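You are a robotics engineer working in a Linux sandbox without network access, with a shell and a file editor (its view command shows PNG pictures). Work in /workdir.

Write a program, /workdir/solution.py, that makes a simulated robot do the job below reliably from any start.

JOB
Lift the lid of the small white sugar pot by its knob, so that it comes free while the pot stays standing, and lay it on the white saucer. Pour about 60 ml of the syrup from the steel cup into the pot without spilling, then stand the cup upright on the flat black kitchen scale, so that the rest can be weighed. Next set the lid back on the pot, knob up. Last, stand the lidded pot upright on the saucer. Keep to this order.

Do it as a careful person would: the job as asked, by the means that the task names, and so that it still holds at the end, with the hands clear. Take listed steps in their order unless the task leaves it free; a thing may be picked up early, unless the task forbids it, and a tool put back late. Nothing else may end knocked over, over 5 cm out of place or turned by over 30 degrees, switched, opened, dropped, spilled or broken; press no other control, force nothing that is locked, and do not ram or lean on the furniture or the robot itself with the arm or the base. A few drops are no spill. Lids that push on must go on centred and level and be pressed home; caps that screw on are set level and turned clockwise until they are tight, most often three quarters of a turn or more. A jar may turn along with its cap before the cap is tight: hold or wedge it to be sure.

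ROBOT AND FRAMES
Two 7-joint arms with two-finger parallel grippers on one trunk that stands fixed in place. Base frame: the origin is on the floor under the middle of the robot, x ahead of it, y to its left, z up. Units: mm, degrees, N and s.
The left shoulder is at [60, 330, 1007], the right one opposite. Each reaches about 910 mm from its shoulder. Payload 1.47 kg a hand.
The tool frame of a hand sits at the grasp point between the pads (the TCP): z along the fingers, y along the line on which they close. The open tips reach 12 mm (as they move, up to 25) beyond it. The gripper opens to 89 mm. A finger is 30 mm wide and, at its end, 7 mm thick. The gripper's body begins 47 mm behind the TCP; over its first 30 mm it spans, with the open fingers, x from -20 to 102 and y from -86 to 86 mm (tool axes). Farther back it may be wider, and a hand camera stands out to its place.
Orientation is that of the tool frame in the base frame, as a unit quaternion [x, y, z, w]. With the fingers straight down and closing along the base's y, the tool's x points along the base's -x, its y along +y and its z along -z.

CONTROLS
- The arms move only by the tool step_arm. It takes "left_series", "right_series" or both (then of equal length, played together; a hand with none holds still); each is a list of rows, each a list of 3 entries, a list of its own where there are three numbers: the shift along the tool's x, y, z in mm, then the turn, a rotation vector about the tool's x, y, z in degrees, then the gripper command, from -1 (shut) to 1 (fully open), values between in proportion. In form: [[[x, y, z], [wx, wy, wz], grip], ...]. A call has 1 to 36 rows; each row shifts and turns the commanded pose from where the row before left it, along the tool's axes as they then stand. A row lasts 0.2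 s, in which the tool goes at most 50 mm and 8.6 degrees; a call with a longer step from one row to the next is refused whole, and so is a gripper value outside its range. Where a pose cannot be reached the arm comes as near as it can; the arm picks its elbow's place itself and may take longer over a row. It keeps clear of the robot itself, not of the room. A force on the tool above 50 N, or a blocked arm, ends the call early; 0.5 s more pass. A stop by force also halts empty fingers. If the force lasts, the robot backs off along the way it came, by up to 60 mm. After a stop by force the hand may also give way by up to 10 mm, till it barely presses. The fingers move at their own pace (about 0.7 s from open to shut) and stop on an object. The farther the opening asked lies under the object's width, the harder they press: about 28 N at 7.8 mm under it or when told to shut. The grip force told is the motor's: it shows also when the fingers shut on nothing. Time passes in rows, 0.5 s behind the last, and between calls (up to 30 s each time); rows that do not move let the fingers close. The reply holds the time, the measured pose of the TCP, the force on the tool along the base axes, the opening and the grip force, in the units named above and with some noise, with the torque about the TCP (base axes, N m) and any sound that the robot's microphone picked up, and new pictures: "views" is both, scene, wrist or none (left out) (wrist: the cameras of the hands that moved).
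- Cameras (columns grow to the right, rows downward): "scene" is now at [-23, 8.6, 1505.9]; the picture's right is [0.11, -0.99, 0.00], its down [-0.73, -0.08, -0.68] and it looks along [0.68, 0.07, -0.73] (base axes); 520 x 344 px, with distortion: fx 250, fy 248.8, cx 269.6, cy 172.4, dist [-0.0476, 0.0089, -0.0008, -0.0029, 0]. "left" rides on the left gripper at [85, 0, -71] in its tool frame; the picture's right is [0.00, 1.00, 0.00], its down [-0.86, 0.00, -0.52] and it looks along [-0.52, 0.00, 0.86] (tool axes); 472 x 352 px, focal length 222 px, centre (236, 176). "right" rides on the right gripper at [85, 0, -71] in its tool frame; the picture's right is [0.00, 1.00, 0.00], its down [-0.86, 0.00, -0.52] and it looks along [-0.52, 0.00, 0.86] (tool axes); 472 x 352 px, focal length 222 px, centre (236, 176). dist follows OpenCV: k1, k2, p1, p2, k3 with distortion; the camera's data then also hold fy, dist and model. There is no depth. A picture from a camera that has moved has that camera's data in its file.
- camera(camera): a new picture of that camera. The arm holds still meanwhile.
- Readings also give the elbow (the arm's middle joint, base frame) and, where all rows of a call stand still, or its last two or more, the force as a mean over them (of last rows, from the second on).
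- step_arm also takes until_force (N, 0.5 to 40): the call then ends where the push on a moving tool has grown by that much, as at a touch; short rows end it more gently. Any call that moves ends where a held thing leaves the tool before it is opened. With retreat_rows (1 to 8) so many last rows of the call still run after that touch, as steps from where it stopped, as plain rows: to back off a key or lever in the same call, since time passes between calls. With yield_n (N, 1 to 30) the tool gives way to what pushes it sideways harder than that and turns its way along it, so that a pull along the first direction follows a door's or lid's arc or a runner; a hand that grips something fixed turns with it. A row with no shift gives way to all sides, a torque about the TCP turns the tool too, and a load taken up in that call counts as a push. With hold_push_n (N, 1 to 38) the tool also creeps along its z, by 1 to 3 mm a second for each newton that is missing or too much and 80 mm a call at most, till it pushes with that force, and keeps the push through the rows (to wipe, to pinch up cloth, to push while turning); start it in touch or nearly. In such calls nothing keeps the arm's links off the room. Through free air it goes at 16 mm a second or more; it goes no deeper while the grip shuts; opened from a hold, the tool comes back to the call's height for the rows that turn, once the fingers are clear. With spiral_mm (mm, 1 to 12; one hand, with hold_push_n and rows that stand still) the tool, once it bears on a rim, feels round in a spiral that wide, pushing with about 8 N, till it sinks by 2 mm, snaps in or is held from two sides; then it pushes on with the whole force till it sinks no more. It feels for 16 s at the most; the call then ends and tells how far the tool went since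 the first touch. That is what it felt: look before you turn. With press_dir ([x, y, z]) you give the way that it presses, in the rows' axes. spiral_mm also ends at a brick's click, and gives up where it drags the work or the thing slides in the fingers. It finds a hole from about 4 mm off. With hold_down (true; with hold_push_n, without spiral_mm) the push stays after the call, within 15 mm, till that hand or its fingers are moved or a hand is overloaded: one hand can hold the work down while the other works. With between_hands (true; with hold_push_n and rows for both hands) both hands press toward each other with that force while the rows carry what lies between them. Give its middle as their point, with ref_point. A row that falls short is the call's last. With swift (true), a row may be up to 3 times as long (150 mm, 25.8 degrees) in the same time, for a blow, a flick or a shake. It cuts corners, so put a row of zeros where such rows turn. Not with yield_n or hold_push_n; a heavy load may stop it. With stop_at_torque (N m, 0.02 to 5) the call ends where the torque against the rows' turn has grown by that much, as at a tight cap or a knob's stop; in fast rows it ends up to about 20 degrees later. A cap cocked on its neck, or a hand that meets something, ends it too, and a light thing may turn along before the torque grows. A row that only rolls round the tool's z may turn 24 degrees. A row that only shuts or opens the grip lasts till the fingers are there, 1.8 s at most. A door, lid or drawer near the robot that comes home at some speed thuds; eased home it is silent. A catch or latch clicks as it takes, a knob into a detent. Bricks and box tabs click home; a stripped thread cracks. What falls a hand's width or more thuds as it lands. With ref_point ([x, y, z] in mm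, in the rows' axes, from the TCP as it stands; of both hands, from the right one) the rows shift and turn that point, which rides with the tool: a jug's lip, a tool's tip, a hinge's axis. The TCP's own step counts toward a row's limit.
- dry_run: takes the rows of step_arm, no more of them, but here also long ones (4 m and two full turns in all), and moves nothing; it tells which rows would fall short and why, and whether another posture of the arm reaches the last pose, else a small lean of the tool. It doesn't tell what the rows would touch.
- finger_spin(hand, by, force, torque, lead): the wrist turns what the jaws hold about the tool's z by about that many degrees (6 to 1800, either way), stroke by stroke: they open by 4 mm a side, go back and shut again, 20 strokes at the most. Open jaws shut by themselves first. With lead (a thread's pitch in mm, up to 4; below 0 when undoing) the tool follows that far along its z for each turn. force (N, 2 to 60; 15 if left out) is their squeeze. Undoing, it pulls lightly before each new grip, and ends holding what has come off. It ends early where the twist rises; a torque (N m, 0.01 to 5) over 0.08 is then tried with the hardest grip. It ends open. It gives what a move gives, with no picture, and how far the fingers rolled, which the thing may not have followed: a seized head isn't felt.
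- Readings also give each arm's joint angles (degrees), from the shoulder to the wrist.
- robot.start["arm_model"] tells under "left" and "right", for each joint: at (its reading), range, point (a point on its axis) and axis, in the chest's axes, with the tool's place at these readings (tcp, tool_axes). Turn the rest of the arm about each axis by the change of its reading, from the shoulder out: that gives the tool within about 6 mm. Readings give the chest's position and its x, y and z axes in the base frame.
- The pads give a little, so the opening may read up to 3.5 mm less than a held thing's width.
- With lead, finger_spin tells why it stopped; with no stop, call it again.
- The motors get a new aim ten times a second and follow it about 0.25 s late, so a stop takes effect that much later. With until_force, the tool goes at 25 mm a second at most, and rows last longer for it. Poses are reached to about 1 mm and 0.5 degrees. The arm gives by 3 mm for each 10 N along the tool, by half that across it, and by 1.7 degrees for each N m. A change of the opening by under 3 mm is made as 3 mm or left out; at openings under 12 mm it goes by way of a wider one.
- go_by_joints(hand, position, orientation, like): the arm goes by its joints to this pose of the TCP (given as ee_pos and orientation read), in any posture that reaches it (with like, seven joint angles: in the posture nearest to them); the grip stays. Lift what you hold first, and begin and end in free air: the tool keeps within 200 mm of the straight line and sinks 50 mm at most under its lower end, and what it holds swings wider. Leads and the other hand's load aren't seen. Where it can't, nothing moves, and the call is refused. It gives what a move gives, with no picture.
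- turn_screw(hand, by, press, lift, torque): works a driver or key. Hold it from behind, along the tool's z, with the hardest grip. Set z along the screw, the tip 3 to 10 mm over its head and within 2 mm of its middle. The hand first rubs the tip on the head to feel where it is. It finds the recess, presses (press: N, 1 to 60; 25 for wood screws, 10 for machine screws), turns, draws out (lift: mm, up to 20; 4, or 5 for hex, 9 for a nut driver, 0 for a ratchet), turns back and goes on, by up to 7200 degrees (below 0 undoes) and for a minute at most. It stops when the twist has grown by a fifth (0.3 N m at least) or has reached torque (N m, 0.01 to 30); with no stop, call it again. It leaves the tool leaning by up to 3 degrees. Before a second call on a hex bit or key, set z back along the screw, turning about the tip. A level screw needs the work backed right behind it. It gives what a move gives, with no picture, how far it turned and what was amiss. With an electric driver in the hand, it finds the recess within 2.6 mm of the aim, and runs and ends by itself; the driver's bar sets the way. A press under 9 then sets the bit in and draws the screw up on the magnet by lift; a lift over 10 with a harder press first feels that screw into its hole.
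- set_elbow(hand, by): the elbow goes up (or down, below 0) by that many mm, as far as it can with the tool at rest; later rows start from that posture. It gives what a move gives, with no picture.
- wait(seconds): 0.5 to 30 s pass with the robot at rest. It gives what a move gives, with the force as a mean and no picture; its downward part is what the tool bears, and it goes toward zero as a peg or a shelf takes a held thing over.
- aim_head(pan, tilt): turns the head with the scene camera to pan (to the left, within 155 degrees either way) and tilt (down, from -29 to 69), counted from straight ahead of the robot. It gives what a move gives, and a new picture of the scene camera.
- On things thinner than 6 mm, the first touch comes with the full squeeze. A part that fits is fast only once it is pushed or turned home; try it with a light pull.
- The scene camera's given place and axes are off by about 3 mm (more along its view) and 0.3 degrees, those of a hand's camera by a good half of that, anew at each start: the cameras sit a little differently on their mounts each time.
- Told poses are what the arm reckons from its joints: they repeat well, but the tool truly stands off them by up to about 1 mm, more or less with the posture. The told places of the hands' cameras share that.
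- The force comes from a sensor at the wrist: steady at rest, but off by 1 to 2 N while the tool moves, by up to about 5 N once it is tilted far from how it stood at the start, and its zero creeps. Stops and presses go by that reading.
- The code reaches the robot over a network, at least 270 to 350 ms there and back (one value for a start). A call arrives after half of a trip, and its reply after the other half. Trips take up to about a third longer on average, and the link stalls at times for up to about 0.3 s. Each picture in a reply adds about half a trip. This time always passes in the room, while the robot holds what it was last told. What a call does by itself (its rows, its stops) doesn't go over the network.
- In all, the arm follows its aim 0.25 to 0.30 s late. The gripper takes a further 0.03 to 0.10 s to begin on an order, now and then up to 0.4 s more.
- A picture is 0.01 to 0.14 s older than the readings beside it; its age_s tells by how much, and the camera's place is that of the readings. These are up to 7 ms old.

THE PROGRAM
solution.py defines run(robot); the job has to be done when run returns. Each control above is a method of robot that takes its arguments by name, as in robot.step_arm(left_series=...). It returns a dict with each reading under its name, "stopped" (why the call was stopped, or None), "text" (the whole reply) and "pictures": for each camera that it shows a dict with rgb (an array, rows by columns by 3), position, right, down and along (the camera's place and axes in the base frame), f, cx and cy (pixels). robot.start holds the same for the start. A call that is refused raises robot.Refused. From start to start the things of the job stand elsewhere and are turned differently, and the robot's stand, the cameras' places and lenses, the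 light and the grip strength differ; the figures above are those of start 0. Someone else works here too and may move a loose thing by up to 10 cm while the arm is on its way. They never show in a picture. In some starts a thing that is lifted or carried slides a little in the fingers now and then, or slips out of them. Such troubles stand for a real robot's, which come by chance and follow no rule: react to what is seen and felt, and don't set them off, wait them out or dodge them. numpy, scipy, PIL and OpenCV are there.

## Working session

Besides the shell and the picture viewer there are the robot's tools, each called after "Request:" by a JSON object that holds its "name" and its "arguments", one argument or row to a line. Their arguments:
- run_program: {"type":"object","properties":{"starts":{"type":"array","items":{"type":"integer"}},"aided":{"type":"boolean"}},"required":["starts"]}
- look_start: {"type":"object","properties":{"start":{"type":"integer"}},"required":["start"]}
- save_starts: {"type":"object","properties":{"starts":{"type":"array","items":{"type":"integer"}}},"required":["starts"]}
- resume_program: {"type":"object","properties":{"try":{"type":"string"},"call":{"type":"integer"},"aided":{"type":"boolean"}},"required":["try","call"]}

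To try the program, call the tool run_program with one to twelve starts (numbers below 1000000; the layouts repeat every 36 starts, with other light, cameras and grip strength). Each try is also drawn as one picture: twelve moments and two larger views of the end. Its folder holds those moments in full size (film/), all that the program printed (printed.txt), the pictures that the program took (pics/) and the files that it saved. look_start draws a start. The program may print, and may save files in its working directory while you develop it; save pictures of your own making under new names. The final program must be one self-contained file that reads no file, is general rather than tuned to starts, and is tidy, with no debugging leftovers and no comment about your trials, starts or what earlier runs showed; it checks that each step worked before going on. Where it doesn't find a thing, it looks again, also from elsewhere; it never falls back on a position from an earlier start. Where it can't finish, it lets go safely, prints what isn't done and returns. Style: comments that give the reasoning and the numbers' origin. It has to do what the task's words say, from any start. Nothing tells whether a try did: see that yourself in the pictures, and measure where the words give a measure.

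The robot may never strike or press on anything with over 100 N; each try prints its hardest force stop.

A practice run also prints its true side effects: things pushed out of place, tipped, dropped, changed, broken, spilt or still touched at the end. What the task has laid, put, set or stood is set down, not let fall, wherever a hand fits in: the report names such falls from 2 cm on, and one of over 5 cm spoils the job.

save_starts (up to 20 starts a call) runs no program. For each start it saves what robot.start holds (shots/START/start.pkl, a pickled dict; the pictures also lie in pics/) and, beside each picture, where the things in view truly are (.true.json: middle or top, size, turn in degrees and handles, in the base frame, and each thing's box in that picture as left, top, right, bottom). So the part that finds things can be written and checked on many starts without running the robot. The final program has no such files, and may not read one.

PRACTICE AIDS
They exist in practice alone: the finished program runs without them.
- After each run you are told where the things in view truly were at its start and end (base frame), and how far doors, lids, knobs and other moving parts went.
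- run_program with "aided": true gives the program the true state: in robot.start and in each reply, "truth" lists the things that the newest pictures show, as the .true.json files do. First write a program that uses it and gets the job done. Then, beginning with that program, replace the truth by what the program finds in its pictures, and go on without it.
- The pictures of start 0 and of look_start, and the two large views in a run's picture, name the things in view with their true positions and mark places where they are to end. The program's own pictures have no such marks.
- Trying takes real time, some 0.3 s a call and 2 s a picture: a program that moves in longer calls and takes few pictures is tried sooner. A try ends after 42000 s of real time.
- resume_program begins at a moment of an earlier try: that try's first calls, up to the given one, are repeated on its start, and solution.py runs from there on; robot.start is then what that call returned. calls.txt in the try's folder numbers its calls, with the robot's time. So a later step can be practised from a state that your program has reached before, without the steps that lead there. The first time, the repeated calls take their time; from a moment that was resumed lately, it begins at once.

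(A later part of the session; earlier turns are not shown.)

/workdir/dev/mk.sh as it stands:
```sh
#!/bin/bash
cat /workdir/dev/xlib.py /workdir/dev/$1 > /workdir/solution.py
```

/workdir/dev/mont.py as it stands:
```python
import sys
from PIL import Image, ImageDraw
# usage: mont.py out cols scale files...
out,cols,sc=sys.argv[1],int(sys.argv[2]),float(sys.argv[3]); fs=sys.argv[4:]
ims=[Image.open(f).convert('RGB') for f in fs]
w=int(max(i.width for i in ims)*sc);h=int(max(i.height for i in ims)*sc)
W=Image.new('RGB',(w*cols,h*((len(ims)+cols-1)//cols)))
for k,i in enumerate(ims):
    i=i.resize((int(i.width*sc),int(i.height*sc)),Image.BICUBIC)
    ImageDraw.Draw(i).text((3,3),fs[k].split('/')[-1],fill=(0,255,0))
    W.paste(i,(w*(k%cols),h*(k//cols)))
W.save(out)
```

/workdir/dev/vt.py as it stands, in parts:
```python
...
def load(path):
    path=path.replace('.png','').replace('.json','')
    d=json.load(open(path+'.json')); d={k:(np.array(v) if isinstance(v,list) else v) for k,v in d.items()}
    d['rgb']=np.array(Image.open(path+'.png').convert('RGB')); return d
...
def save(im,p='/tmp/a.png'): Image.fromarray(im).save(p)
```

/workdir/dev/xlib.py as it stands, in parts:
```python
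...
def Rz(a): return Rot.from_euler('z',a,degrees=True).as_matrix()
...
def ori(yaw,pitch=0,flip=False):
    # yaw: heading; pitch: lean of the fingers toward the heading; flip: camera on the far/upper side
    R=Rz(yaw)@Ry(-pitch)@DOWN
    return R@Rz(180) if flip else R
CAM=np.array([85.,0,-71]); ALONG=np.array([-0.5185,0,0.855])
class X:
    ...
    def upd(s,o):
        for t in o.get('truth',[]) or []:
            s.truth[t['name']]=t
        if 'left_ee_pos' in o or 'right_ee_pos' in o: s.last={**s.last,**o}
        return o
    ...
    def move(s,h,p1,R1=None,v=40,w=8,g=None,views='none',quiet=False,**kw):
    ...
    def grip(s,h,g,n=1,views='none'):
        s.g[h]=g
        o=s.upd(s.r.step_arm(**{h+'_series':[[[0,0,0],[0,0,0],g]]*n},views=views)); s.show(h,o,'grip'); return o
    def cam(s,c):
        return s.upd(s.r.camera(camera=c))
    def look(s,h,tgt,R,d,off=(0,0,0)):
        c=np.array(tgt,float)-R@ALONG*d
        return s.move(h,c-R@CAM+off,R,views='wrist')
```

View /tmp/a.png

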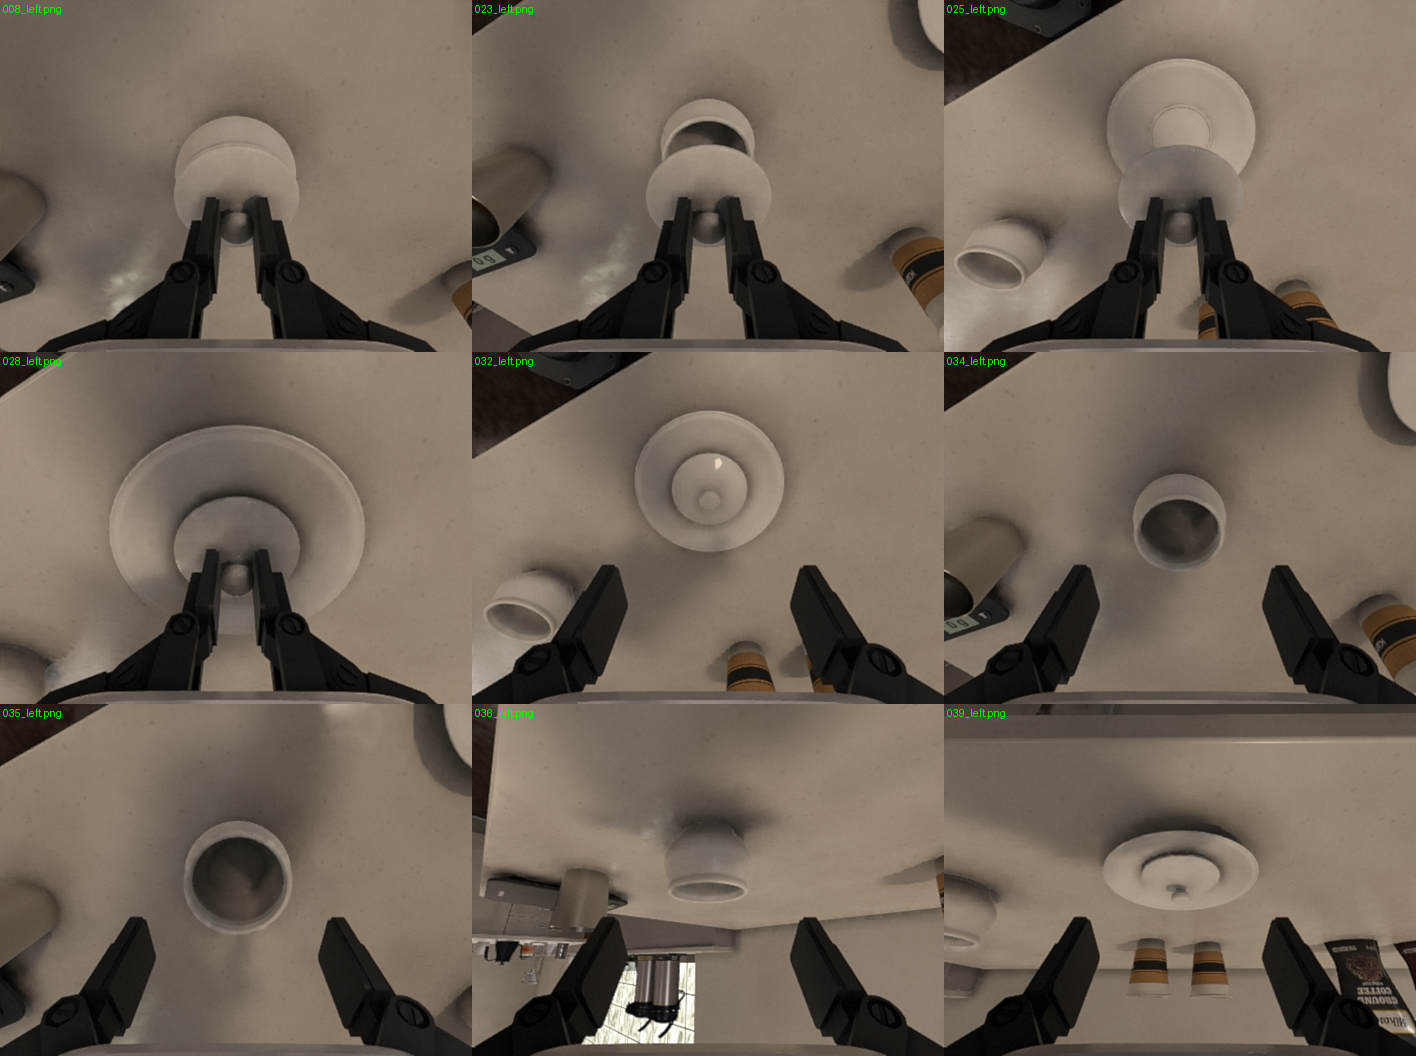

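```bash
cd /workdir/dev; cat >> xlib.py <<'E'
L,P,C,S,PAN='sugar bowl lid','sugar bowl','steel grounds cup','saucer','kitchen scale pan'
def tr(x,*ns):
    for n in ns: t=x.truth[n]; print('   ',n,t['centre'],'tilt',t['tilt'],t['foot_top_z'],{k:v for k,v in t.items() if k not in('name','centre','tilt','foot_top_z','size','handles','box','yaw')})
def wt(x,h,s=1.5):
    o=x.upd(x.r.wait(seconds=s)); print('   mean',o[h+'_mean force'],'T',o[h+'_ft_torque'],o[h+'_ee_pos'],o[h+'_width']); return o
def hd(a): return np.array([np.cos(np.radians(a)),np.sin(np.radians(a)),0])
def path(x,h,poses,**kw):
    rows=[];frm=x.pose(h)
    for p,R in poses: rows+=x.rows(h,p,R,frm=frm); frm=(p,R)
    o=x.upd(x.r.step_arm(**{h+'_series':rows},**kw)); return o
E
tail -3 ../runs/004_start0/calls.txt | cut -c1-200
cat > e3.py <<'E'
def run(robot):
    x=X(robot); h='right'
    x.cam('scene')
    pot=np.array(x.truth[P]['centre']); cup=np.array(x.truth[C]['centre']); pan=np.array(x.truth[PAN]['top'])
    x.move(h,[430,-200,1150],ori(24,0)@Rz(90),w=8)
    phi=45; R=ori(24,phi,True)
    x.move(h,[480,-140,1100],R,views='wrist')
    g=np.array([cup[0],cup[1],962.])
    x.move(h,g-R[:,2]*90,R,views='wrist')
    x.move(h,g,R,v=10,views='wrist'); wt(x,h)
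    x.grip(h,-1,2,views='wrist'); wt(x,h); tr(x,C)
    x.move(h,g+[0,0,50],R,v=10,views='wrist'); wt(x,h); tr(x,C)
    R2=ori(8,phi,True)
    x.move(h,[pan[0],pan[1],1012],R2,v=20)
    x.move(h,[pan[0],pan[1],970],R2,v=3,until_force=4); tr(x,C)
    x.grip(h,1,2)
    g2=x.pose(h)[0]
    x.move(h,g2-R2[:,2]*80+[0,0,10],R2,v=15); x.move(h,g2+[20,0,110],R2,views='both'); tr(x,C)
    x.move(h,g2-R2[:,2]*80+[0,0,10],R2,v=15)
    x.move(h,g2,R2,v=10); x.grip(h,-1,2)
    x.move(h,g2+[0,0,90],R2,v=15,views='wrist'); wt(x,h); tr(x,C)
    x.look('left',pot+[0,0,45],ori(-40,30,False),260)
    alpha=50; rad=39.6; da=rad+90; d=hd(da); n=np.cross([0,0,1],d)
    R3=ori(da-alpha,phi,True)
    lip0=d*36.5+[0,0,23]   # from TCP, cup upright
    def pose(th,zl,back):
        T=Rot.from_rotvec(n*th,degrees=True).as_matrix()
        lip=np.array([pot[0],pot[1],zl])-d*back
        return lip-T@lip0,T@R3
    x.move(h,*pose(0,1060,30),v=20,w=5,views='both'); wt(x,h)
    x.move(h,*pose(30,1005,15),v=10,w=4,views='both'); x.cam('left');tr(x,C)
    for th in (36,40,44,48,52,55):
        x.move(h,*pose(th,1005-(th-30)*0.6,15),v=10,w=1,views='wrist'); x.cam('left'); wt(x,h,3); x.cam('left'); tr(x,C)
    x.move(h,*pose(30,1005,15),v=10,w=4,views='wrist')
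    x.move(h,*pose(0,1060,30),v=20,w=5,views='both'); wt(x,h); tr(x,C,P)
    x.move(h,[pan[0],pan[1],1060],R2,v=20,w=5)
    x.move(h,[pan[0],pan[1],995],R2,v=20)
    x.move(h,[pan[0],pan[1],970],R2,v=3,until_force=4,views='wrist'); tr(x,C)
    x.grip(h,1,2)
    g2=x.pose(h)[0]
    x.move(h,g2-R2[:,2]*80+[0,0,10],R2,v=15); x.move(h,g2+[20,0,110],R2,views='both'); tr(x,C)
    x.move(h,[450,-300,1200],R2)
    x.look('left',pot+[0,0,20],ori(-24,-15),170)
E
./mk.sh e3.py
```

```text
31 63.5 s step_arm
32 65.7 s step_arm
33 66.0 s camera
```

Request:
{"name": "resume_program", "arguments": {
  "try": "004_start0",
  "call": 33,
  "aided": true
}}

```text
start 0: the program ran to its end; ended at 190 s after 60 calls; force stops 0; side effects: none; picture: runs/005_start0/film.png
truly, at the start (base frame, mm): sugar bowl lid middle [580.0, 100.0, 976.0], turned 0.0 degrees; saucer middle [536.0, 367.0, 910.0], turned 99.0 degrees; steel grounds cup middle [531.0, -120.0, 943.0], turned -66.0 degrees; sugar bowl middle [580.0, 100.0, 932.0], turned 0.0 degrees; kitchen scale pan top [512.0, -270.0, 918.0], turned 90.0 degrees; kitchen scale middle [530.0, -270.0, 909.0], turned 90.0 degrees; kitchen scale tare button middle [616.0, -215.0, 919.0], slid to -0.0 (shut 0.0, open 2.0)
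truly, at the end (base frame, mm): sugar bowl lid middle [537.0, 367.0, 924.0], turned 0.0 degrees; saucer middle [536.0, 367.0, 910.0], turned 99.0 degrees; steel grounds cup middle [515.0, -271.0, 961.0], turned -82.0 degrees; sugar bowl middle [580.0, 100.0, 932.0], turned 0.0 degrees; kitchen scale pan top [512.0, -270.0, 918.0], turned 90.0 degrees; kitchen scale middle [530.0, -270.0, 909.0], turned 90.0 degrees; kitchen scale tare button middle [616.0, -215.0, 919.0], slid to -0.0 (shut 0.0, open 2.0); top near back drawers near drawer middle [692.0, -98.0, 778.0], slid to 0.0 (shut 0.0, open 475.0); paper cup middle [850.0, 300.0, 956.0], turned 0.0 degrees; second near back drawers near drawer middle [692.0, -98.0, 635.0], slid to 0.0 (shut 0.0, open 475.0); paper cup middle [880.0, 430.0, 956.0], turned 40.0 degrees
truly, parts that move: kitchen scale tare button slides from 0 (shut) to 2 (open) mm: -0 at the start, -0 to -0 on the way, -0 at the end; top near back drawers near drawer slides from 0 (shut) to 475 (open) mm: 0 at the start, 0 to 0 on the way, 0 at the end; second near back drawers near drawer slides from 0 (shut) to 475 (open) mm: 0 at the start, 0 to 0 on the way, 0 at the end
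nds cup [627.0, 48.0, 994.0] tilt 52 [927.0, 1060.0] {}
t159.5 right move err [ 0.18  0.11 -0.21] p [615.1, 57.9, 1006.5] F [0.9, 0.5, -1.6] T [-0.05, 0.23, -0.03] w 72.9 28.1 q [80.6, 25.8, -48.6, 102.0, -0.5, 25.9, -54.9] 
   mean [0.95, 0.57, -1.56] T [-0.07, 0.24, -0.04] [615.2, 58.0, 1006.6] 72.9
    steel grounds cup [627.0, 48.0, 994.0] tilt 55 [928.0, 1061.0] {}
t166.6 right move err [ 0.56  0.17 -0.63] p [617.6, 55.4, 1002.7] F [0.8, 0.3, -2.7] T [-0.01, 0.1, 0.02] w 72.9 27.6 q [58.8, 21.1, -28.4, 99.0, 28.3, 31.9, -73.6] 
t169.0 right move err [-0.49 -0.06  0.9 ] p [621.9, 48.7, 1037.9] F [0.6, 0.2, -2.2] T [-0.08, 0.07, 0.07] w 72.9 27.7 q [39.9, 22.7, -18.9, 89.6, 56.6, 54.7, -84.8] 
   mean [0.5, 0.38, -2.2] T [-0.11, 0.06, 0.06] [622.0, 48.6, 1037.9] 72.9
    steel grounds cup [623.0, 51.0, 1018.0] tilt 1 [975.0, 1061.0] {}
    sugar bowl [580.0, 100.0, 932.0] tilt 0 [900.0, 965.0] {}
t175.9 right move err [-1.8 -0.1  0.1] p [510.2, -270.1, 1060.1] F [0.7, 1.1, -1.7] T [-0.15, 0.17, -0.11] w 72.9 28.1 q [4.3, -31.8, 3.7, 151.4, 6.9, 15.7, -5.4] 
t177.7 right move err [ 0.3  0.9 -0.3] p [512.3, -269.1, 994.7] F [0.9, 1.2, -1.7] T [-0.18, 0.19, -0.12] w 72.9 27.9 q [5.6, -24.4, 3.6, 158.1, 7.5, 1.2, -6.1] 
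t180.1 right move err [ 0.2 -0.4 10.3] p [512.2, -270.4, 980.3] F [0.4, 1.1, -1.2] T [-0.13, 0.15, -0.1] w 72.9 27.7 q [7.8, -22.4, 1.4, 159.2, 8.2, -1.9, -7.0] stopped in row 8 (right hand): the force on the tool changed by as much as was asked; the commanded pose now lies on the row's line, as far along as the tool got
    steel grounds cup [514.0, -271.0, 961.0] tilt 0 [918.0, 1004.0] {}
t181.8 right grip p [512.5, -270.4, 980.4] F [0.4, 1.0, 0.8] T [-0.13, 0.15, -0.1] w 88.8 0.0 q [7.7, -22.3, 1.4, 159.2, 8.2, -2.0, -7.0] 
t183.8 right move err [-0.68 -0.23 -0.17] p [455.8, -278.5, 1046.8] F [0.4, 0.9, 0.8] T [-0.11, 0.13, -0.09] w 88.8 0.0 q [5.0, -45.1, 3.1, 161.6, 7.0, 18.4, -5.6] 
t185.4 right move err [ 0.6  0.6 -0.1] p [533.1, -269.8, 1090.3] F [0.9, 0.7, 0.9] T [-0.11, 0.18, -0.06] w 88.8 0.1 q [3.4, -28.5, 3.8, 144.0, 5.6, 19.5, -5.1] 
    steel grounds cup [515.0, -271.0, 961.0] tilt 0 [918.0, 1003.0] {}
t187.3 right move err [-0.5 -0.3 -0.2] p [449.5, -300.3, 1199.8] F [0.7, 1.3, 0.6] T [-0.17, 0.15, -0.14] w 88.8 0.0 q [3.1, -47.3, -0.3, 137.3, 5.0, 45.3, -7.2] 
t189.8 left move err [-0.2  -0.41  0.27] p [594.6, 93.0, 1024.9] F [-0.2, -0.2, 0.4] T [0.0, -0.04, -0.02] w 88.8 0.0 q [2.3, 53.0, 60.8, 41.6, -41.2, 115.5, -164.2]
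```

```bash
cd /workdir; grep -E "mean|cup" runs/005_start0/printed.txt | cut -c1-110; ls runs/005_start0/pics/*.png | xargs -n1 basename | tr '\n' ' '; python3 dev/mont.py /tmp/a.png 4 0.85 $(ls runs/005_start0/pics/*right.png | grep -v 000_ | tail -18 | sed -n '2,7p;8p;9p;11p;14p;16p;18p')
```

```text
   mean [0.76, 0.87, 0.85] T [-0.12, 0.17, -0.03] [530.4, -119.6, 961.8] 88.8
   mean [0.72, 0.96, 0.96] T [-0.14, 0.22, -0.06] [530.4, -119.6, 962.0] 72.9
    steel grounds cup [531.0, -119.0, 943.0] tilt 0 [900.0, 985.0] {}
   mean [0.94, 0.8, -1.97] T [-0.14, 0.18, -0.04] [531.0, -119.7, 1011.3] 72.9
    steel grounds cup [531.0, -120.0, 992.0] tilt 0 [949.0, 1035.0] {}
    steel grounds cup [514.0, -270.0, 961.0] tilt 0 [918.0, 1004.0] {}
    steel grounds cup [514.0, -270.0, 961.0] tilt 0 [918.0, 1003.0] {}
   mean [0.95, 1.03, -1.77] T [-0.12, 0.23, -0.08] [513.3, -269.5, 1069.4] 72.9
    steel grounds cup [515.0, -270.0, 1050.0] tilt 1 [1007.0, 1094.0] {}
   mean [0.23, 0.09, -2.6] T [-0.06, 0.03, 0.03] [622.0, 49.6, 1037.8] 72.9
    steel grounds cup [624.0, 49.0, 986.0] tilt 30 [923.0, 1049.0] {}
   mean [0.67, 0.35, -2.27] T [-0.07, 0.15, 0.01] [617.1, 55.7, 1005.2] 72.9
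    steel grounds cup [626.0, 49.0, 989.0] tilt 36 [924.0, 1054.0] {}
   mean [1.01, 0.66, -2.37] T [-0.08, 0.2, 0.0] [616.8, 54.8, 1004.5] 72.9
    steel grounds cup [626.0, 47.0, 989.0] tilt 40 [923.0, 1055.0] {}
   mean [0.39, 0.55, -2.41] T [-0.09, 0.13, -0.04] [616.8, 56.1, 1005.6] 72.9
    steel grounds cup [626.0, 48.0, 991.0] tilt 44 [924.0, 1057.0] {}
   mean [0.59, 0.69, -2.22] T [-0.07, 0.14, -0.06] [615.0, 56.4, 1005.7] 72.9
    steel grounds cup [626.0, 47.0, 992.0] tilt 48 [925.0, 1059.0] {}
   mean [1.0, 0.7, -2.0] T [-0.07, 0.19, -0.04] [615.9, 57.7, 1006.6] 72.9
    steel grounds cup [627.0, 48.0, 994.0] tilt 52 [927.0, 1060.0] {}
   mean [0.95, 0.57, -1.56] T [-0.07, 0.24, -0.04] [615.2, 58.0, 1006.6] 72.9
    steel grounds cup [627.0, 48.0, 994.0] tilt 55 [928.0, 1061.0] {}
   mean [0.5, 0.38, -2.2] T [-0.11, 0.06, 0.06] [622.0, 48.6, 1037.9] 72.9
    steel grounds cup [623.0, 51.0, 1018.0] tilt 1 [975.0, 1061.0] {}
    steel grounds cup [514.0, -271.0, 961.0] tilt 0 [918.0, 1004.0] {}
    steel grounds cup [515.0, -271.0, 961.0] tilt 0 [918.0, 1003.0] {}
045_scene.png 046_scene.png 048_right.png 050_right.png 051_right.png 054_right.png 056_right.png 064_right.png 064_scene.png 069_right.png 071_left.png 073_right.png 073_scene.png 075_right.png 075_scene.png 076_left.png 077_right.png 078_left.png 081_left.png 082_right.png 083_left.png 085_left.png 087_right.png 088_left.png 090_left.png 091_right.png 093_left.png 095_left.png 096_right.png 097_left.png 100_left.png 101_right.png 102_left.png 104_left.png 105_right.png 107_right.png 107_scene.png 111_right.png 115_right.png 115_scene.png 117_left.png 
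```

View /tmp/a.png

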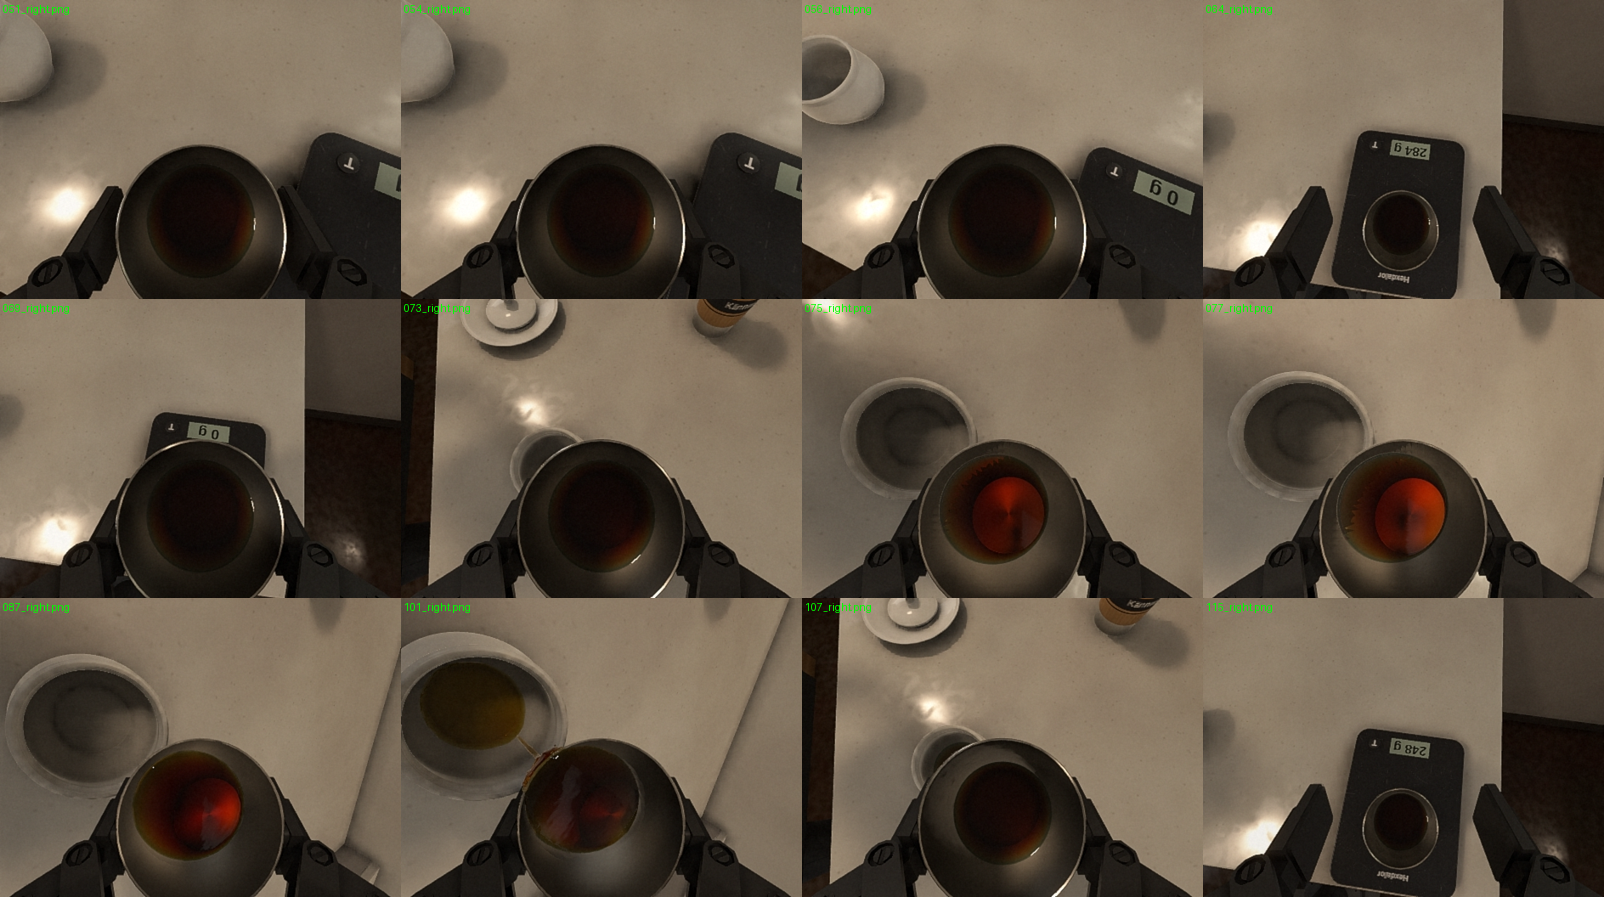

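```bash
cd /workdir; python3 - <<'E'
from PIL import Image,ImageDraw
r='runs/005_start0/pics/'
W=Image.new('RGB',(1600,800))
for k,n in enumerate(['090_left','095_left','097_left','100_left','102_left','104_left','117_left']):
    im=Image.open(r+n+'.png').crop((136,96,336,296) if k<6 else (156,96,316,256)).resize((400,400),Image.BICUBIC); ImageDraw.Draw(im).text((3,3),n,fill=(0,255,0)); W.paste(im,(400*(k%4),400*(k//4)))
im=Image.open(r+'101_right.png').crop((0,30,300,330)).resize((400,400),Image.BICUBIC); W.paste(im,(1200,400))
W.save('/tmp/a.png')
E
```

```text
(no output)
```

View /tmp/a.png

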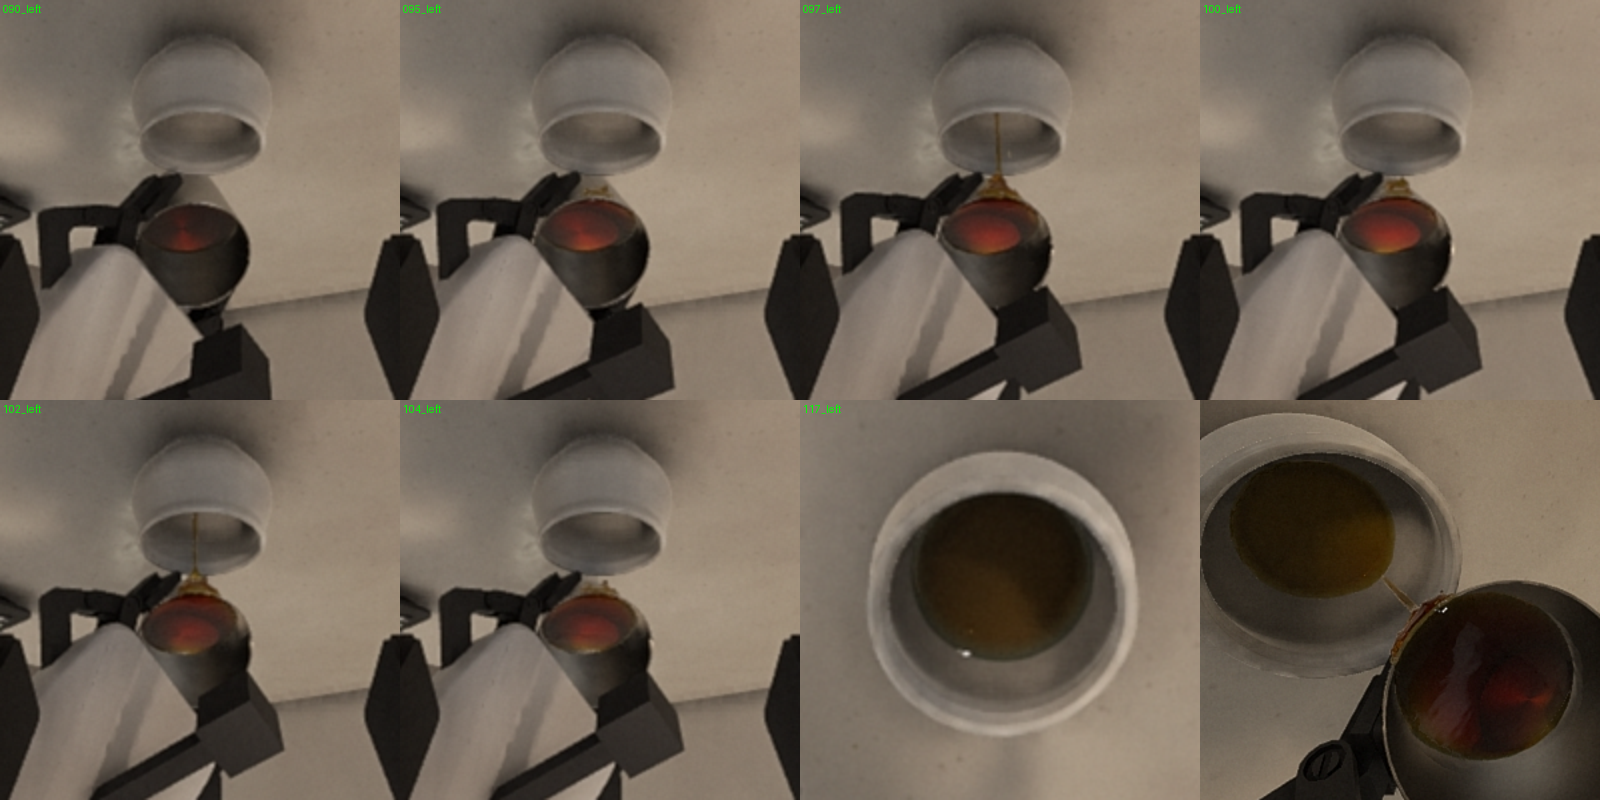

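```bash
cd /workdir/dev; tail -1 ../runs/005_start0/calls.txt
cat > e4.py <<'E'
def run(robot):
    x=X(robot); h='left'
    x.cam('scene')
    pot=np.array(x.truth[P]['centre']); lid=np.array(x.truth[L]['centre']); sau=np.array(x.truth[S]['centre'])
    x.move(h,[480,250,1150],ori(0,0)@Rz(-90),w=8)
    phi=25; R=ori(5,phi,True)
    x.move(h,[480,330,1100],R,views='wrist')
    k=np.array([lid[0],lid[1],938.])
    g=k-17*R[:,2]+3*R[:,0]
    x.move(h,g+[0,0,70],R,views='wrist',g=0.1)
    x.move(h,g,R,v=10,views='wrist'); wt(x,h)
    x.grip(h,-1,2,views='wrist'); wt(x,h); tr(x,L)
    x.move(h,g+[0,0,90],R,v=15,views='wrist'); tr(x,L)
    R=ori(-24,phi,True)
    g=np.array([pot[0],pot[1],990.])-17*R[:,2]+3*R[:,0]
    x.move(h,g+[0,0,50]-hd(-24)*70,R,views='wrist')
    x.move(h,g+[0,0,50],R,views='wrist')
    x.move(h,g+[0,0,12],R,v=10,views='wrist'); tr(x,L)
    x.move(h,g+[0,0,-6],R,v=1.5,until_force=3,views='wrist'); tr(x,L,P); print(g)
    x.grip(h,0.1,2); x.move(h,g+[0,0,60],R,views='wrist',g=1); tr(x,L,P)
    for zc in (952,946,940):
        g=np.array([pot[0],pot[1],zc])-14*R[:,2]
        x.move(h,g+[0,0,45],R); x.move(h,g,R,v=3,until_force=4,views='wrist'); tr(x,L,P)
        x.grip(h,-1,2); wt(x,h); tr(x,L,P)
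        x.move(h,g+[0,0,15],R,v=5,views='wrist'); wt(x,h); tr(x,L,P)
        for i in range(3): x.move(h,g+[0,60,15],R,quiet=True); x.move(h,g+[0,0,15],R,quiet=True)
        wt(x,h,10); x.cam(h); tr(x,L,P)
        x.move(h,g+[0,0,-6],R,v=2,until_force=4); 
        x.grip(h,1,2); x.move(h,g+[0,0,70],R,v=10,views='wrist'); tr(x,L,P)
        pot=np.array(x.truth[P]['centre'])
E
./mk.sh e4.py
```

```text
93 189.8 s step_arm
```

Request:
{"name": "resume_program", "arguments": {
  "try": "005_start0",
  "call": 93,
  "aided": true
}}

```text
start 0: the program ran to its end; ended at 342 s after 66 calls; force stops 0; side effects: none; picture: runs/006_start0/film.png
truly, at the start (base frame, mm): sugar bowl lid middle [580.0, 100.0, 976.0], turned 0.0 degrees; saucer middle [536.0, 367.0, 910.0], turned 99.0 degrees; steel grounds cup middle [531.0, -120.0, 943.0], turned -66.0 degrees; sugar bowl middle [580.0, 100.0, 932.0], turned 0.0 degrees; kitchen scale pan top [512.0, -270.0, 918.0], turned 90.0 degrees; kitchen scale middle [530.0, -270.0, 909.0], turned 90.0 degrees; kitchen scale tare button middle [616.0, -215.0, 919.0], slid to -0.0 (shut 0.0, open 2.0)
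truly, at the end (base frame, mm): sugar bowl lid middle [580.0, 102.0, 976.0], turned -30.0 degrees; saucer middle [536.0, 367.0, 910.0], turned 99.0 degrees; steel grounds cup middle [515.0, -271.0, 961.0], turned -82.0 degrees; sugar bowl middle [581.0, 101.0, 932.0], turned -1.0 degrees; kitchen scale pan top [512.0, -270.0, 918.0], turned 90.0 degrees; kitchen scale middle [530.0, -270.0, 909.0], turned 90.0 degrees; kitchen scale tare button middle [616.0, -215.0, 919.0], slid to -0.0 (shut 0.0, open 2.0); top near back drawers near drawer middle [692.0, -98.0, 778.0], slid to 0.0 (shut 0.0, open 475.0); paper cup middle [850.0, 300.0, 956.0], turned 0.0 degrees
truly, parts that move: kitchen scale tare button slides from 0 (shut) to 2 (open) mm: -0 at the start, -0 to -0 on the way, -0 at the end; top near back drawers near drawer slides from 0 (shut) to 475 (open) mm: 0 at the start, 0 to 0 on the way, 0 at the end; second near back drawers near drawer slides from 0 (shut) to 475 (open) mm: 0 at the start, 0 to 0 on the way, 0 at the end
, 118.6, 63.2, 50.0, -40.7] 
t302.0 left move err [-0.09  0.19  0.61] p [575.5, 102.6, 1029.3] F [-0.4, 0.2, 0.4] T [-0.01, -0.04, -0.01] w 88.8 0.1 q [-74.1, -40.7, 80.2, 112.9, 55.6, 57.6, -36.0] 
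    sugar bowl lid [580.0, 101.0, 976.0] tilt 0 [958.0, 994.0] {}
    sugar bowl [581.0, 101.0, 932.0] tilt 0 [900.0, 965.0] {}
t303.2 left move err [-0.39  0.09 -0.29] p [575.2, 103.5, 997.4] F [-0.8, 0.2, 0.3] T [-0.03, -0.1, 0.01] w 88.8 0.0 q [-75.2, -41.9, 83.4, 115.9, 59.2, 54.4, -38.6] 
t307.2 left move err [ 0.61 -0.71  0.01] p [576.2, 102.7, 952.7] F [-0.2, -0.2, 0.0] T [0.03, -0.02, 0.01] w 88.8 0.1 q [-78.0, -42.3, 89.9, 118.7, 63.1, 49.4, -40.7] 
    sugar bowl lid [580.0, 101.0, 976.0] tilt 0 [958.0, 994.0] {}
    sugar bowl [581.0, 101.0, 932.0] tilt 0 [900.0, 965.0] {}
t309.4 left grip p [576.1, 102.6, 952.7] F [-0.5, -0.2, 0.1] T [0.08, -0.09, 0.03] w 84.9 27.7 q [-77.9, -42.3, 89.9, 118.7, 63.1, 49.3, -40.8] 
   mean [-0.42, -0.13, 0.09] T [0.07, -0.11, 0.03] [576.1, 102.6, 952.7] 84.9
    sugar bowl lid [580.0, 101.0, 976.0] tilt 0 [958.0, 994.0] {}
    sugar bowl [581.0, 101.0, 933.0] tilt 0 [900.0, 965.0] {}
t313.4 left move err [-0.09  0.59  0.41] p [575.5, 104.0, 968.1] F [-0.7, -0.3, -3.2] T [0.05, -0.09, 0.04] w 84.9 27.4 q [-76.5, -41.6, 87.5, 118.3, 61.5, 50.4, -40.4] 
   mean [-0.78, -0.22, -3.17] T [0.06, -0.09, 0.04] [575.4, 103.8, 967.8] 84.9
    sugar bowl lid [579.0, 102.0, 991.0] tilt 1 [973.0, 1010.0] {}
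    sugar bowl [580.0, 102.0, 948.0] tilt 1 [915.0, 981.0] {}
   mean [-0.32, 0.33, -2.84] T [-0.03, -0.04, -0.01] [575.8, 103.3, 967.1] 84.9
    sugar bowl lid [579.0, 102.0, 991.0] tilt 0 [972.0, 1009.0] {}
    sugar bowl [581.0, 101.0, 947.0] tilt 0 [914.0, 980.0] {}
t337.9 left move err [ 0.51 -0.21  6.21] p [576.1, 103.2, 952.9] F [-0.8, -0.2, -1.7] T [0.04, -0.05, 0.04] w 84.9 27.8 q [-77.8, -42.4, 89.7, 119.0, 63.7, 49.0, -41.6] stopped in row 11 (left hand): the force on the tool changed by as much as was asked; the commanded pose now lies on the row's line, as far along as the tool got
t339.4 left grip p [576.2, 103.1, 952.9] F [-0.6, -0.5, 0.3] T [0.08, -0.06, 0.05] w 88.8 0.1 q [-77.8, -42.4, 89.7, 119.0, 63.6, 49.1, -41.6] 
t341.7 left move err [-0.59  0.39 -0.09] p [575.0, 103.8, 1022.6] F [-0.4, -0.3, 0.0] T [0.05, -0.06, 0.03] w 88.8 0.1 q [-74.2, -40.4, 80.9, 113.6, 55.8, 56.8, -36.3] 
    sugar bowl lid [580.0, 102.0, 976.0] tilt 0 [958.0, 994.0] {}
    sugar bowl [581.0, 101.0, 932.0] tilt 0 [900.0, 965.0] {}
```

```bash
cd /workdir; sed 's/ q \[[^]]*\]//; s/ T \[[^]]*\]//; s/move err \[[^]]*\]//; s/(left hand).*//; s/sugar bowl//; s/{}//' runs/006_start0/printed.txt | cut -c1-110 | sed -n '9,62p'; python3 dev/mont.py /tmp/a.png 4 0.85 $(ls runs/006_start0/pics/*left.png | tail -23 | head -16| sed -n '2,3p;5,14p')
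```

```text
t210.8 left  p [532.6, 366.5, 1044.9] F [-1.0, -0.1, -0.6] w 19.5 28.0 
     lid [536.0, 367.0, 1015.0] tilt 0 [997.0, 1033.0] 
t213.0 left  p [512.9, 129.8, 1057.0] F [-0.5, 0.0, -0.2] w 19.5 28.0 
t214.4 left  p [575.4, 101.6, 1057.6] F [-0.6, 0.0, -0.4] w 19.5 28.4 
t216.2 left  p [576.1, 102.8, 1017.5] F [-1.0, 0.1, -0.7] w 19.5 27.7 
     lid [579.0, 102.0, 987.0] tilt 0 [969.0, 1006.0] 
t219.4 left  p [575.6, 101.7, 1006.2] F [0.3, 0.0, 0.7] w 19.5 28.6 stopped in row 11 
     lid [579.0, 100.0, 976.0] tilt 0 [958.0, 994.0] 
     [580.0, 100.0, 932.0] tilt 0 [900.0, 965.0] 
[ 575.92  101.82 1006.68]
t221.2 left grip p [575.6, 101.7, 1006.2] F [-0.4, 0.1, 0.5] w 48.3 0.1 
t222.5 left  p [575.7, 101.2, 1066.7] F [-0.8, -0.1, 0.4] w 88.5 0.0 
     lid [579.0, 100.0, 976.0] tilt 0 [958.0, 994.0] 
     [580.0, 100.0, 932.0] tilt 0 [900.0, 965.0] 
t224.0 left  p [575.1, 102.2, 1009.3] F [-0.4, -0.2, 0.5] w 88.5 0.0 
t227.8 left  p [574.3, 102.4, 964.4] F [-0.5, 0.0, 0.3] w 88.5 0.1 
     lid [579.0, 100.0, 976.0] tilt 0 [958.0, 994.0] 
     [580.0, 100.0, 932.0] tilt 0 [900.0, 965.0] 
t230.0 left grip p [574.3, 102.4, 964.6] F [-0.2, 0.2, 0.3] w 79.2 28.1 
   mean [-0.69, -0.14, 0.46] [574.3, 102.4, 964.6] 79.2
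     lid [579.0, 100.0, 976.0] tilt 0 [958.0, 994.0] 
     [580.0, 100.0, 933.0] tilt 0 [900.0, 965.0] 
t234.0 left  p [574.6, 102.5, 980.1] F [-0.2, -0.2, -3.1] w 79.2 28.1 
   mean [-0.21, -0.05, -3.08] [574.6, 102.5, 979.9] 79.2
     lid [580.0, 101.0, 991.0] tilt 0 [973.0, 1009.0] 
     [580.0, 100.0, 948.0] tilt 0 [915.0, 980.0] 
   mean [-0.7, 0.33, -2.72] [573.9, 102.6, 980.0] 79.2
     lid [579.0, 100.0, 991.0] tilt 0 [973.0, 1009.0] 
     [580.0, 100.0, 948.0] tilt 0 [915.0, 980.0] 
t258.7 left  p [574.6, 102.3, 964.7] F [-0.7, -0.1, -2.0] w 79.2 28.0 stopped in row 11 
t260.2 left grip p [574.6, 102.3, 964.7] F [-0.6, -0.2, 0.1] w 88.8 0.0 
t262.4 left  p [574.8, 102.7, 1035.2] F [-0.3, 0.5, 0.3] w 88.8 0.0 
     lid [580.0, 100.0, 976.0] tilt 0 [958.0, 994.0] 
     [581.0, 100.0, 932.0] tilt 0 [900.0, 965.0] 
t263.6 left  p [575.4, 102.6, 1003.2] F [-0.5, 0.1, 0.1] w 88.8 0.1 
t267.5 left  p [576.2, 102.3, 958.8] F [-0.7, -0.1, 0.1] w 88.8 0.0 
     lid [580.0, 100.0, 976.0] tilt 0 [958.0, 994.0] 
     [581.0, 100.0, 932.0] tilt 0 [900.0, 965.0] 
t269.7 left grip p [576.0, 101.8, 959.1] F [-0.4, -0.2, 0.4] w 81.9 27.6 
   mean [-0.68, -0.17, 0.36] [576.0, 101.8, 959.1] 81.9
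     lid [580.0, 100.0, 976.0] tilt 0 [958.0, 994.0] 
     [581.0, 100.0, 933.0] tilt 0 [900.0, 965.0] 
t273.5 left  p [575.5, 102.4, 973.7] F [-0.9, -0.1, -2.7] w 81.9 27.8 
   mean [-0.75, -0.09, -2.76] [575.5, 102.5, 973.6] 81.9
     lid [579.0, 101.0, 990.0] tilt 0 [972.0, 1008.0] 
     [580.0, 101.0, 947.0] tilt 0 [914.0, 979.0] 
   mean [-0.55, 0.18, -2.9] [576.2, 102.0, 974.0] 81.9
     lid [580.0, 101.0, 991.0] tilt 0 [972.0, 1009.0] 
     [581.0, 100.0, 947.0] tilt 0 [914.0, 980.0] 
t298.2 left  p [575.8, 102.6, 959.3] F [-0.7, 0.0, -2.1] w 81.9 27.9 stopped in row 11 
t299.8 left grip p [575.9, 102.5, 959.3] F [-0.6, -0.1, 0.3] w 88.8 0.2 
t302.0 left  p [575.5, 102.6, 1029.3] F [-0.4, 0.2, 0.4] w 88.8 0.1 
     lid [580.0, 101.0, 976.0] tilt 0 [958.0, 994.0] 
     [581.0, 101.0, 932.0] tilt 0 [900.0, 965.0] 
```

View /tmp/a.png

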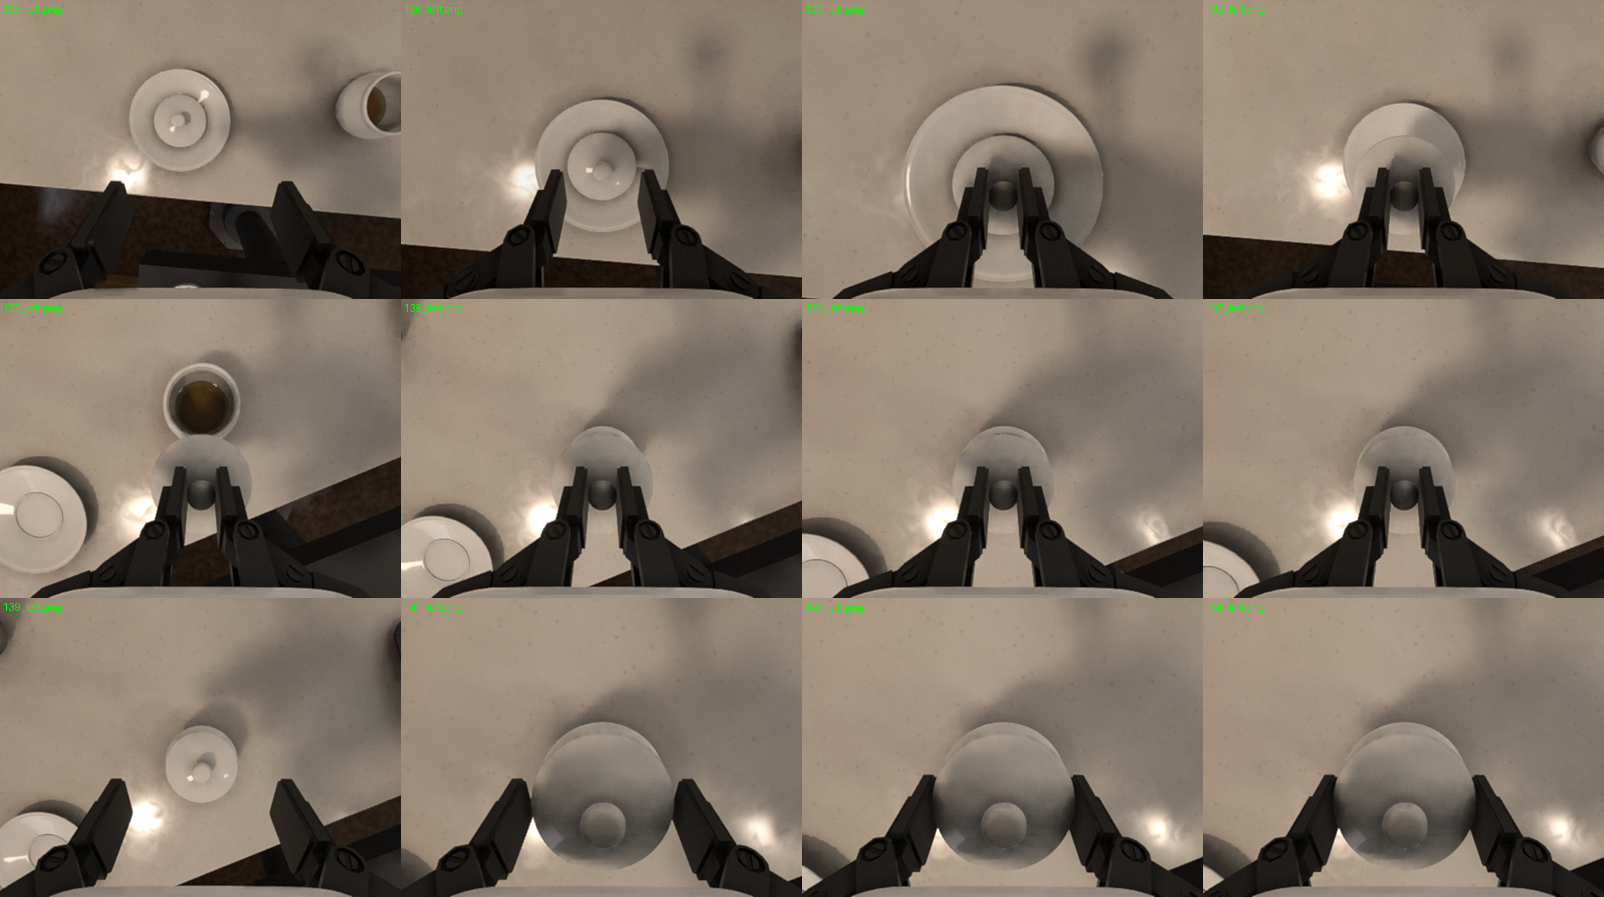

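```bash
cd /workdir/dev; python3 - <<'E'
import pickle,numpy as np
np.set_printoptions(precision=0,suppress=True,linewidth=200)
for h in('left','right'):
    Q=np.array([pickle.load(open(f'../shots/{s}/start.pkl','rb'))[h+'_joint angles'] for s in range(36)])
    print(h,Q.min(0),Q.max(0),Q[34])
F=[(p['f'],p['cx'],p['cy'],'dist' in p) for s in range(36) for c,p in pickle.load(open(f'../shots/{s}/start.pkl','rb'))['pictures'].items() if c!='scene']
print(set(F))
E
cat > e5.py <<'E'
def run(robot):
    x=X(robot); log=[]
    SH={'left':np.array([60,330,0.]),'right':np.array([60,-330,0.])}
    def keep(tag,o):
        log.append((tag,{k:v for k,v in o.items() if k!='text'}))
    for h,a in(('left',-5),('right',10)):
        o=x.upd(robot.go_by_joints(hand=h,position=list(SH[h]+hd(a)*400+[0,0,1250]),orientation=list(Rot.from_matrix(ori(a,45,True)).as_quat()),like=[0,-30,0,100,0,70,0]))
        if o['stopped']: print(o['stopped'])
    keep('A',x.upd(robot.aim_head(pan=8,tilt=42))); keep('A',x.cam('left')); keep('A',x.cam('right'))
    keep('B',x.move('left',SH['left']+hd(50)*400+[0,0,1250],ori(50,45,True),views='wrist',quiet=True))
    def hover(h,name,z):
        p=np.array(x.truth[name]['centre'] if name!=PAN else x.truth[name]['top'],float); d=p-SH[h]; a=np.degrees(np.arctan2(d[1],d[0])); D=np.hypot(d[0],d[1])
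        R=ori(a,float(np.clip(30+(D-740)*0.2,30,55)),True); p[2]=z
        keep(name,x.move(h,p-R@ALONG*230-R@CAM,R,views='wrist',quiet=True))
    hover('left',S,920); hover('left',P,965)
    c=np.array(x.truth[C]['centre']); 
    h='right' if np.hypot(*(c-SH['right'])[:2])<880 else 'left'
    if h=='right': x.move('left',SH['left']+hd(20)*400+[0,0,1250],ori(20,45,True),quiet=True)
    hover(h,C,985); hover(h,PAN,960)
    pickle.dump(dict(log=log,start={k:v for k,v in robot.start.items() if k!='pictures'}),open('log.pkl','wb'))
E
./mk.sh e5.py
```

```text
left [ -73.  -53.  -35.   75.  -25.  105. -148.] [ 89. -15.  30. 107.  17. 126. 146.] [-73. -27.  30.  81.  15. 122. 142.]
right [  34.  -23.  -24.   68.  -10.   97. -144.] [  65.    2.   10.   97.    1.  120. -126.] [  50.   -3.    4.   85.    0.   97. -126.]
{(222.2, 236.0, 176.0, False)}
```

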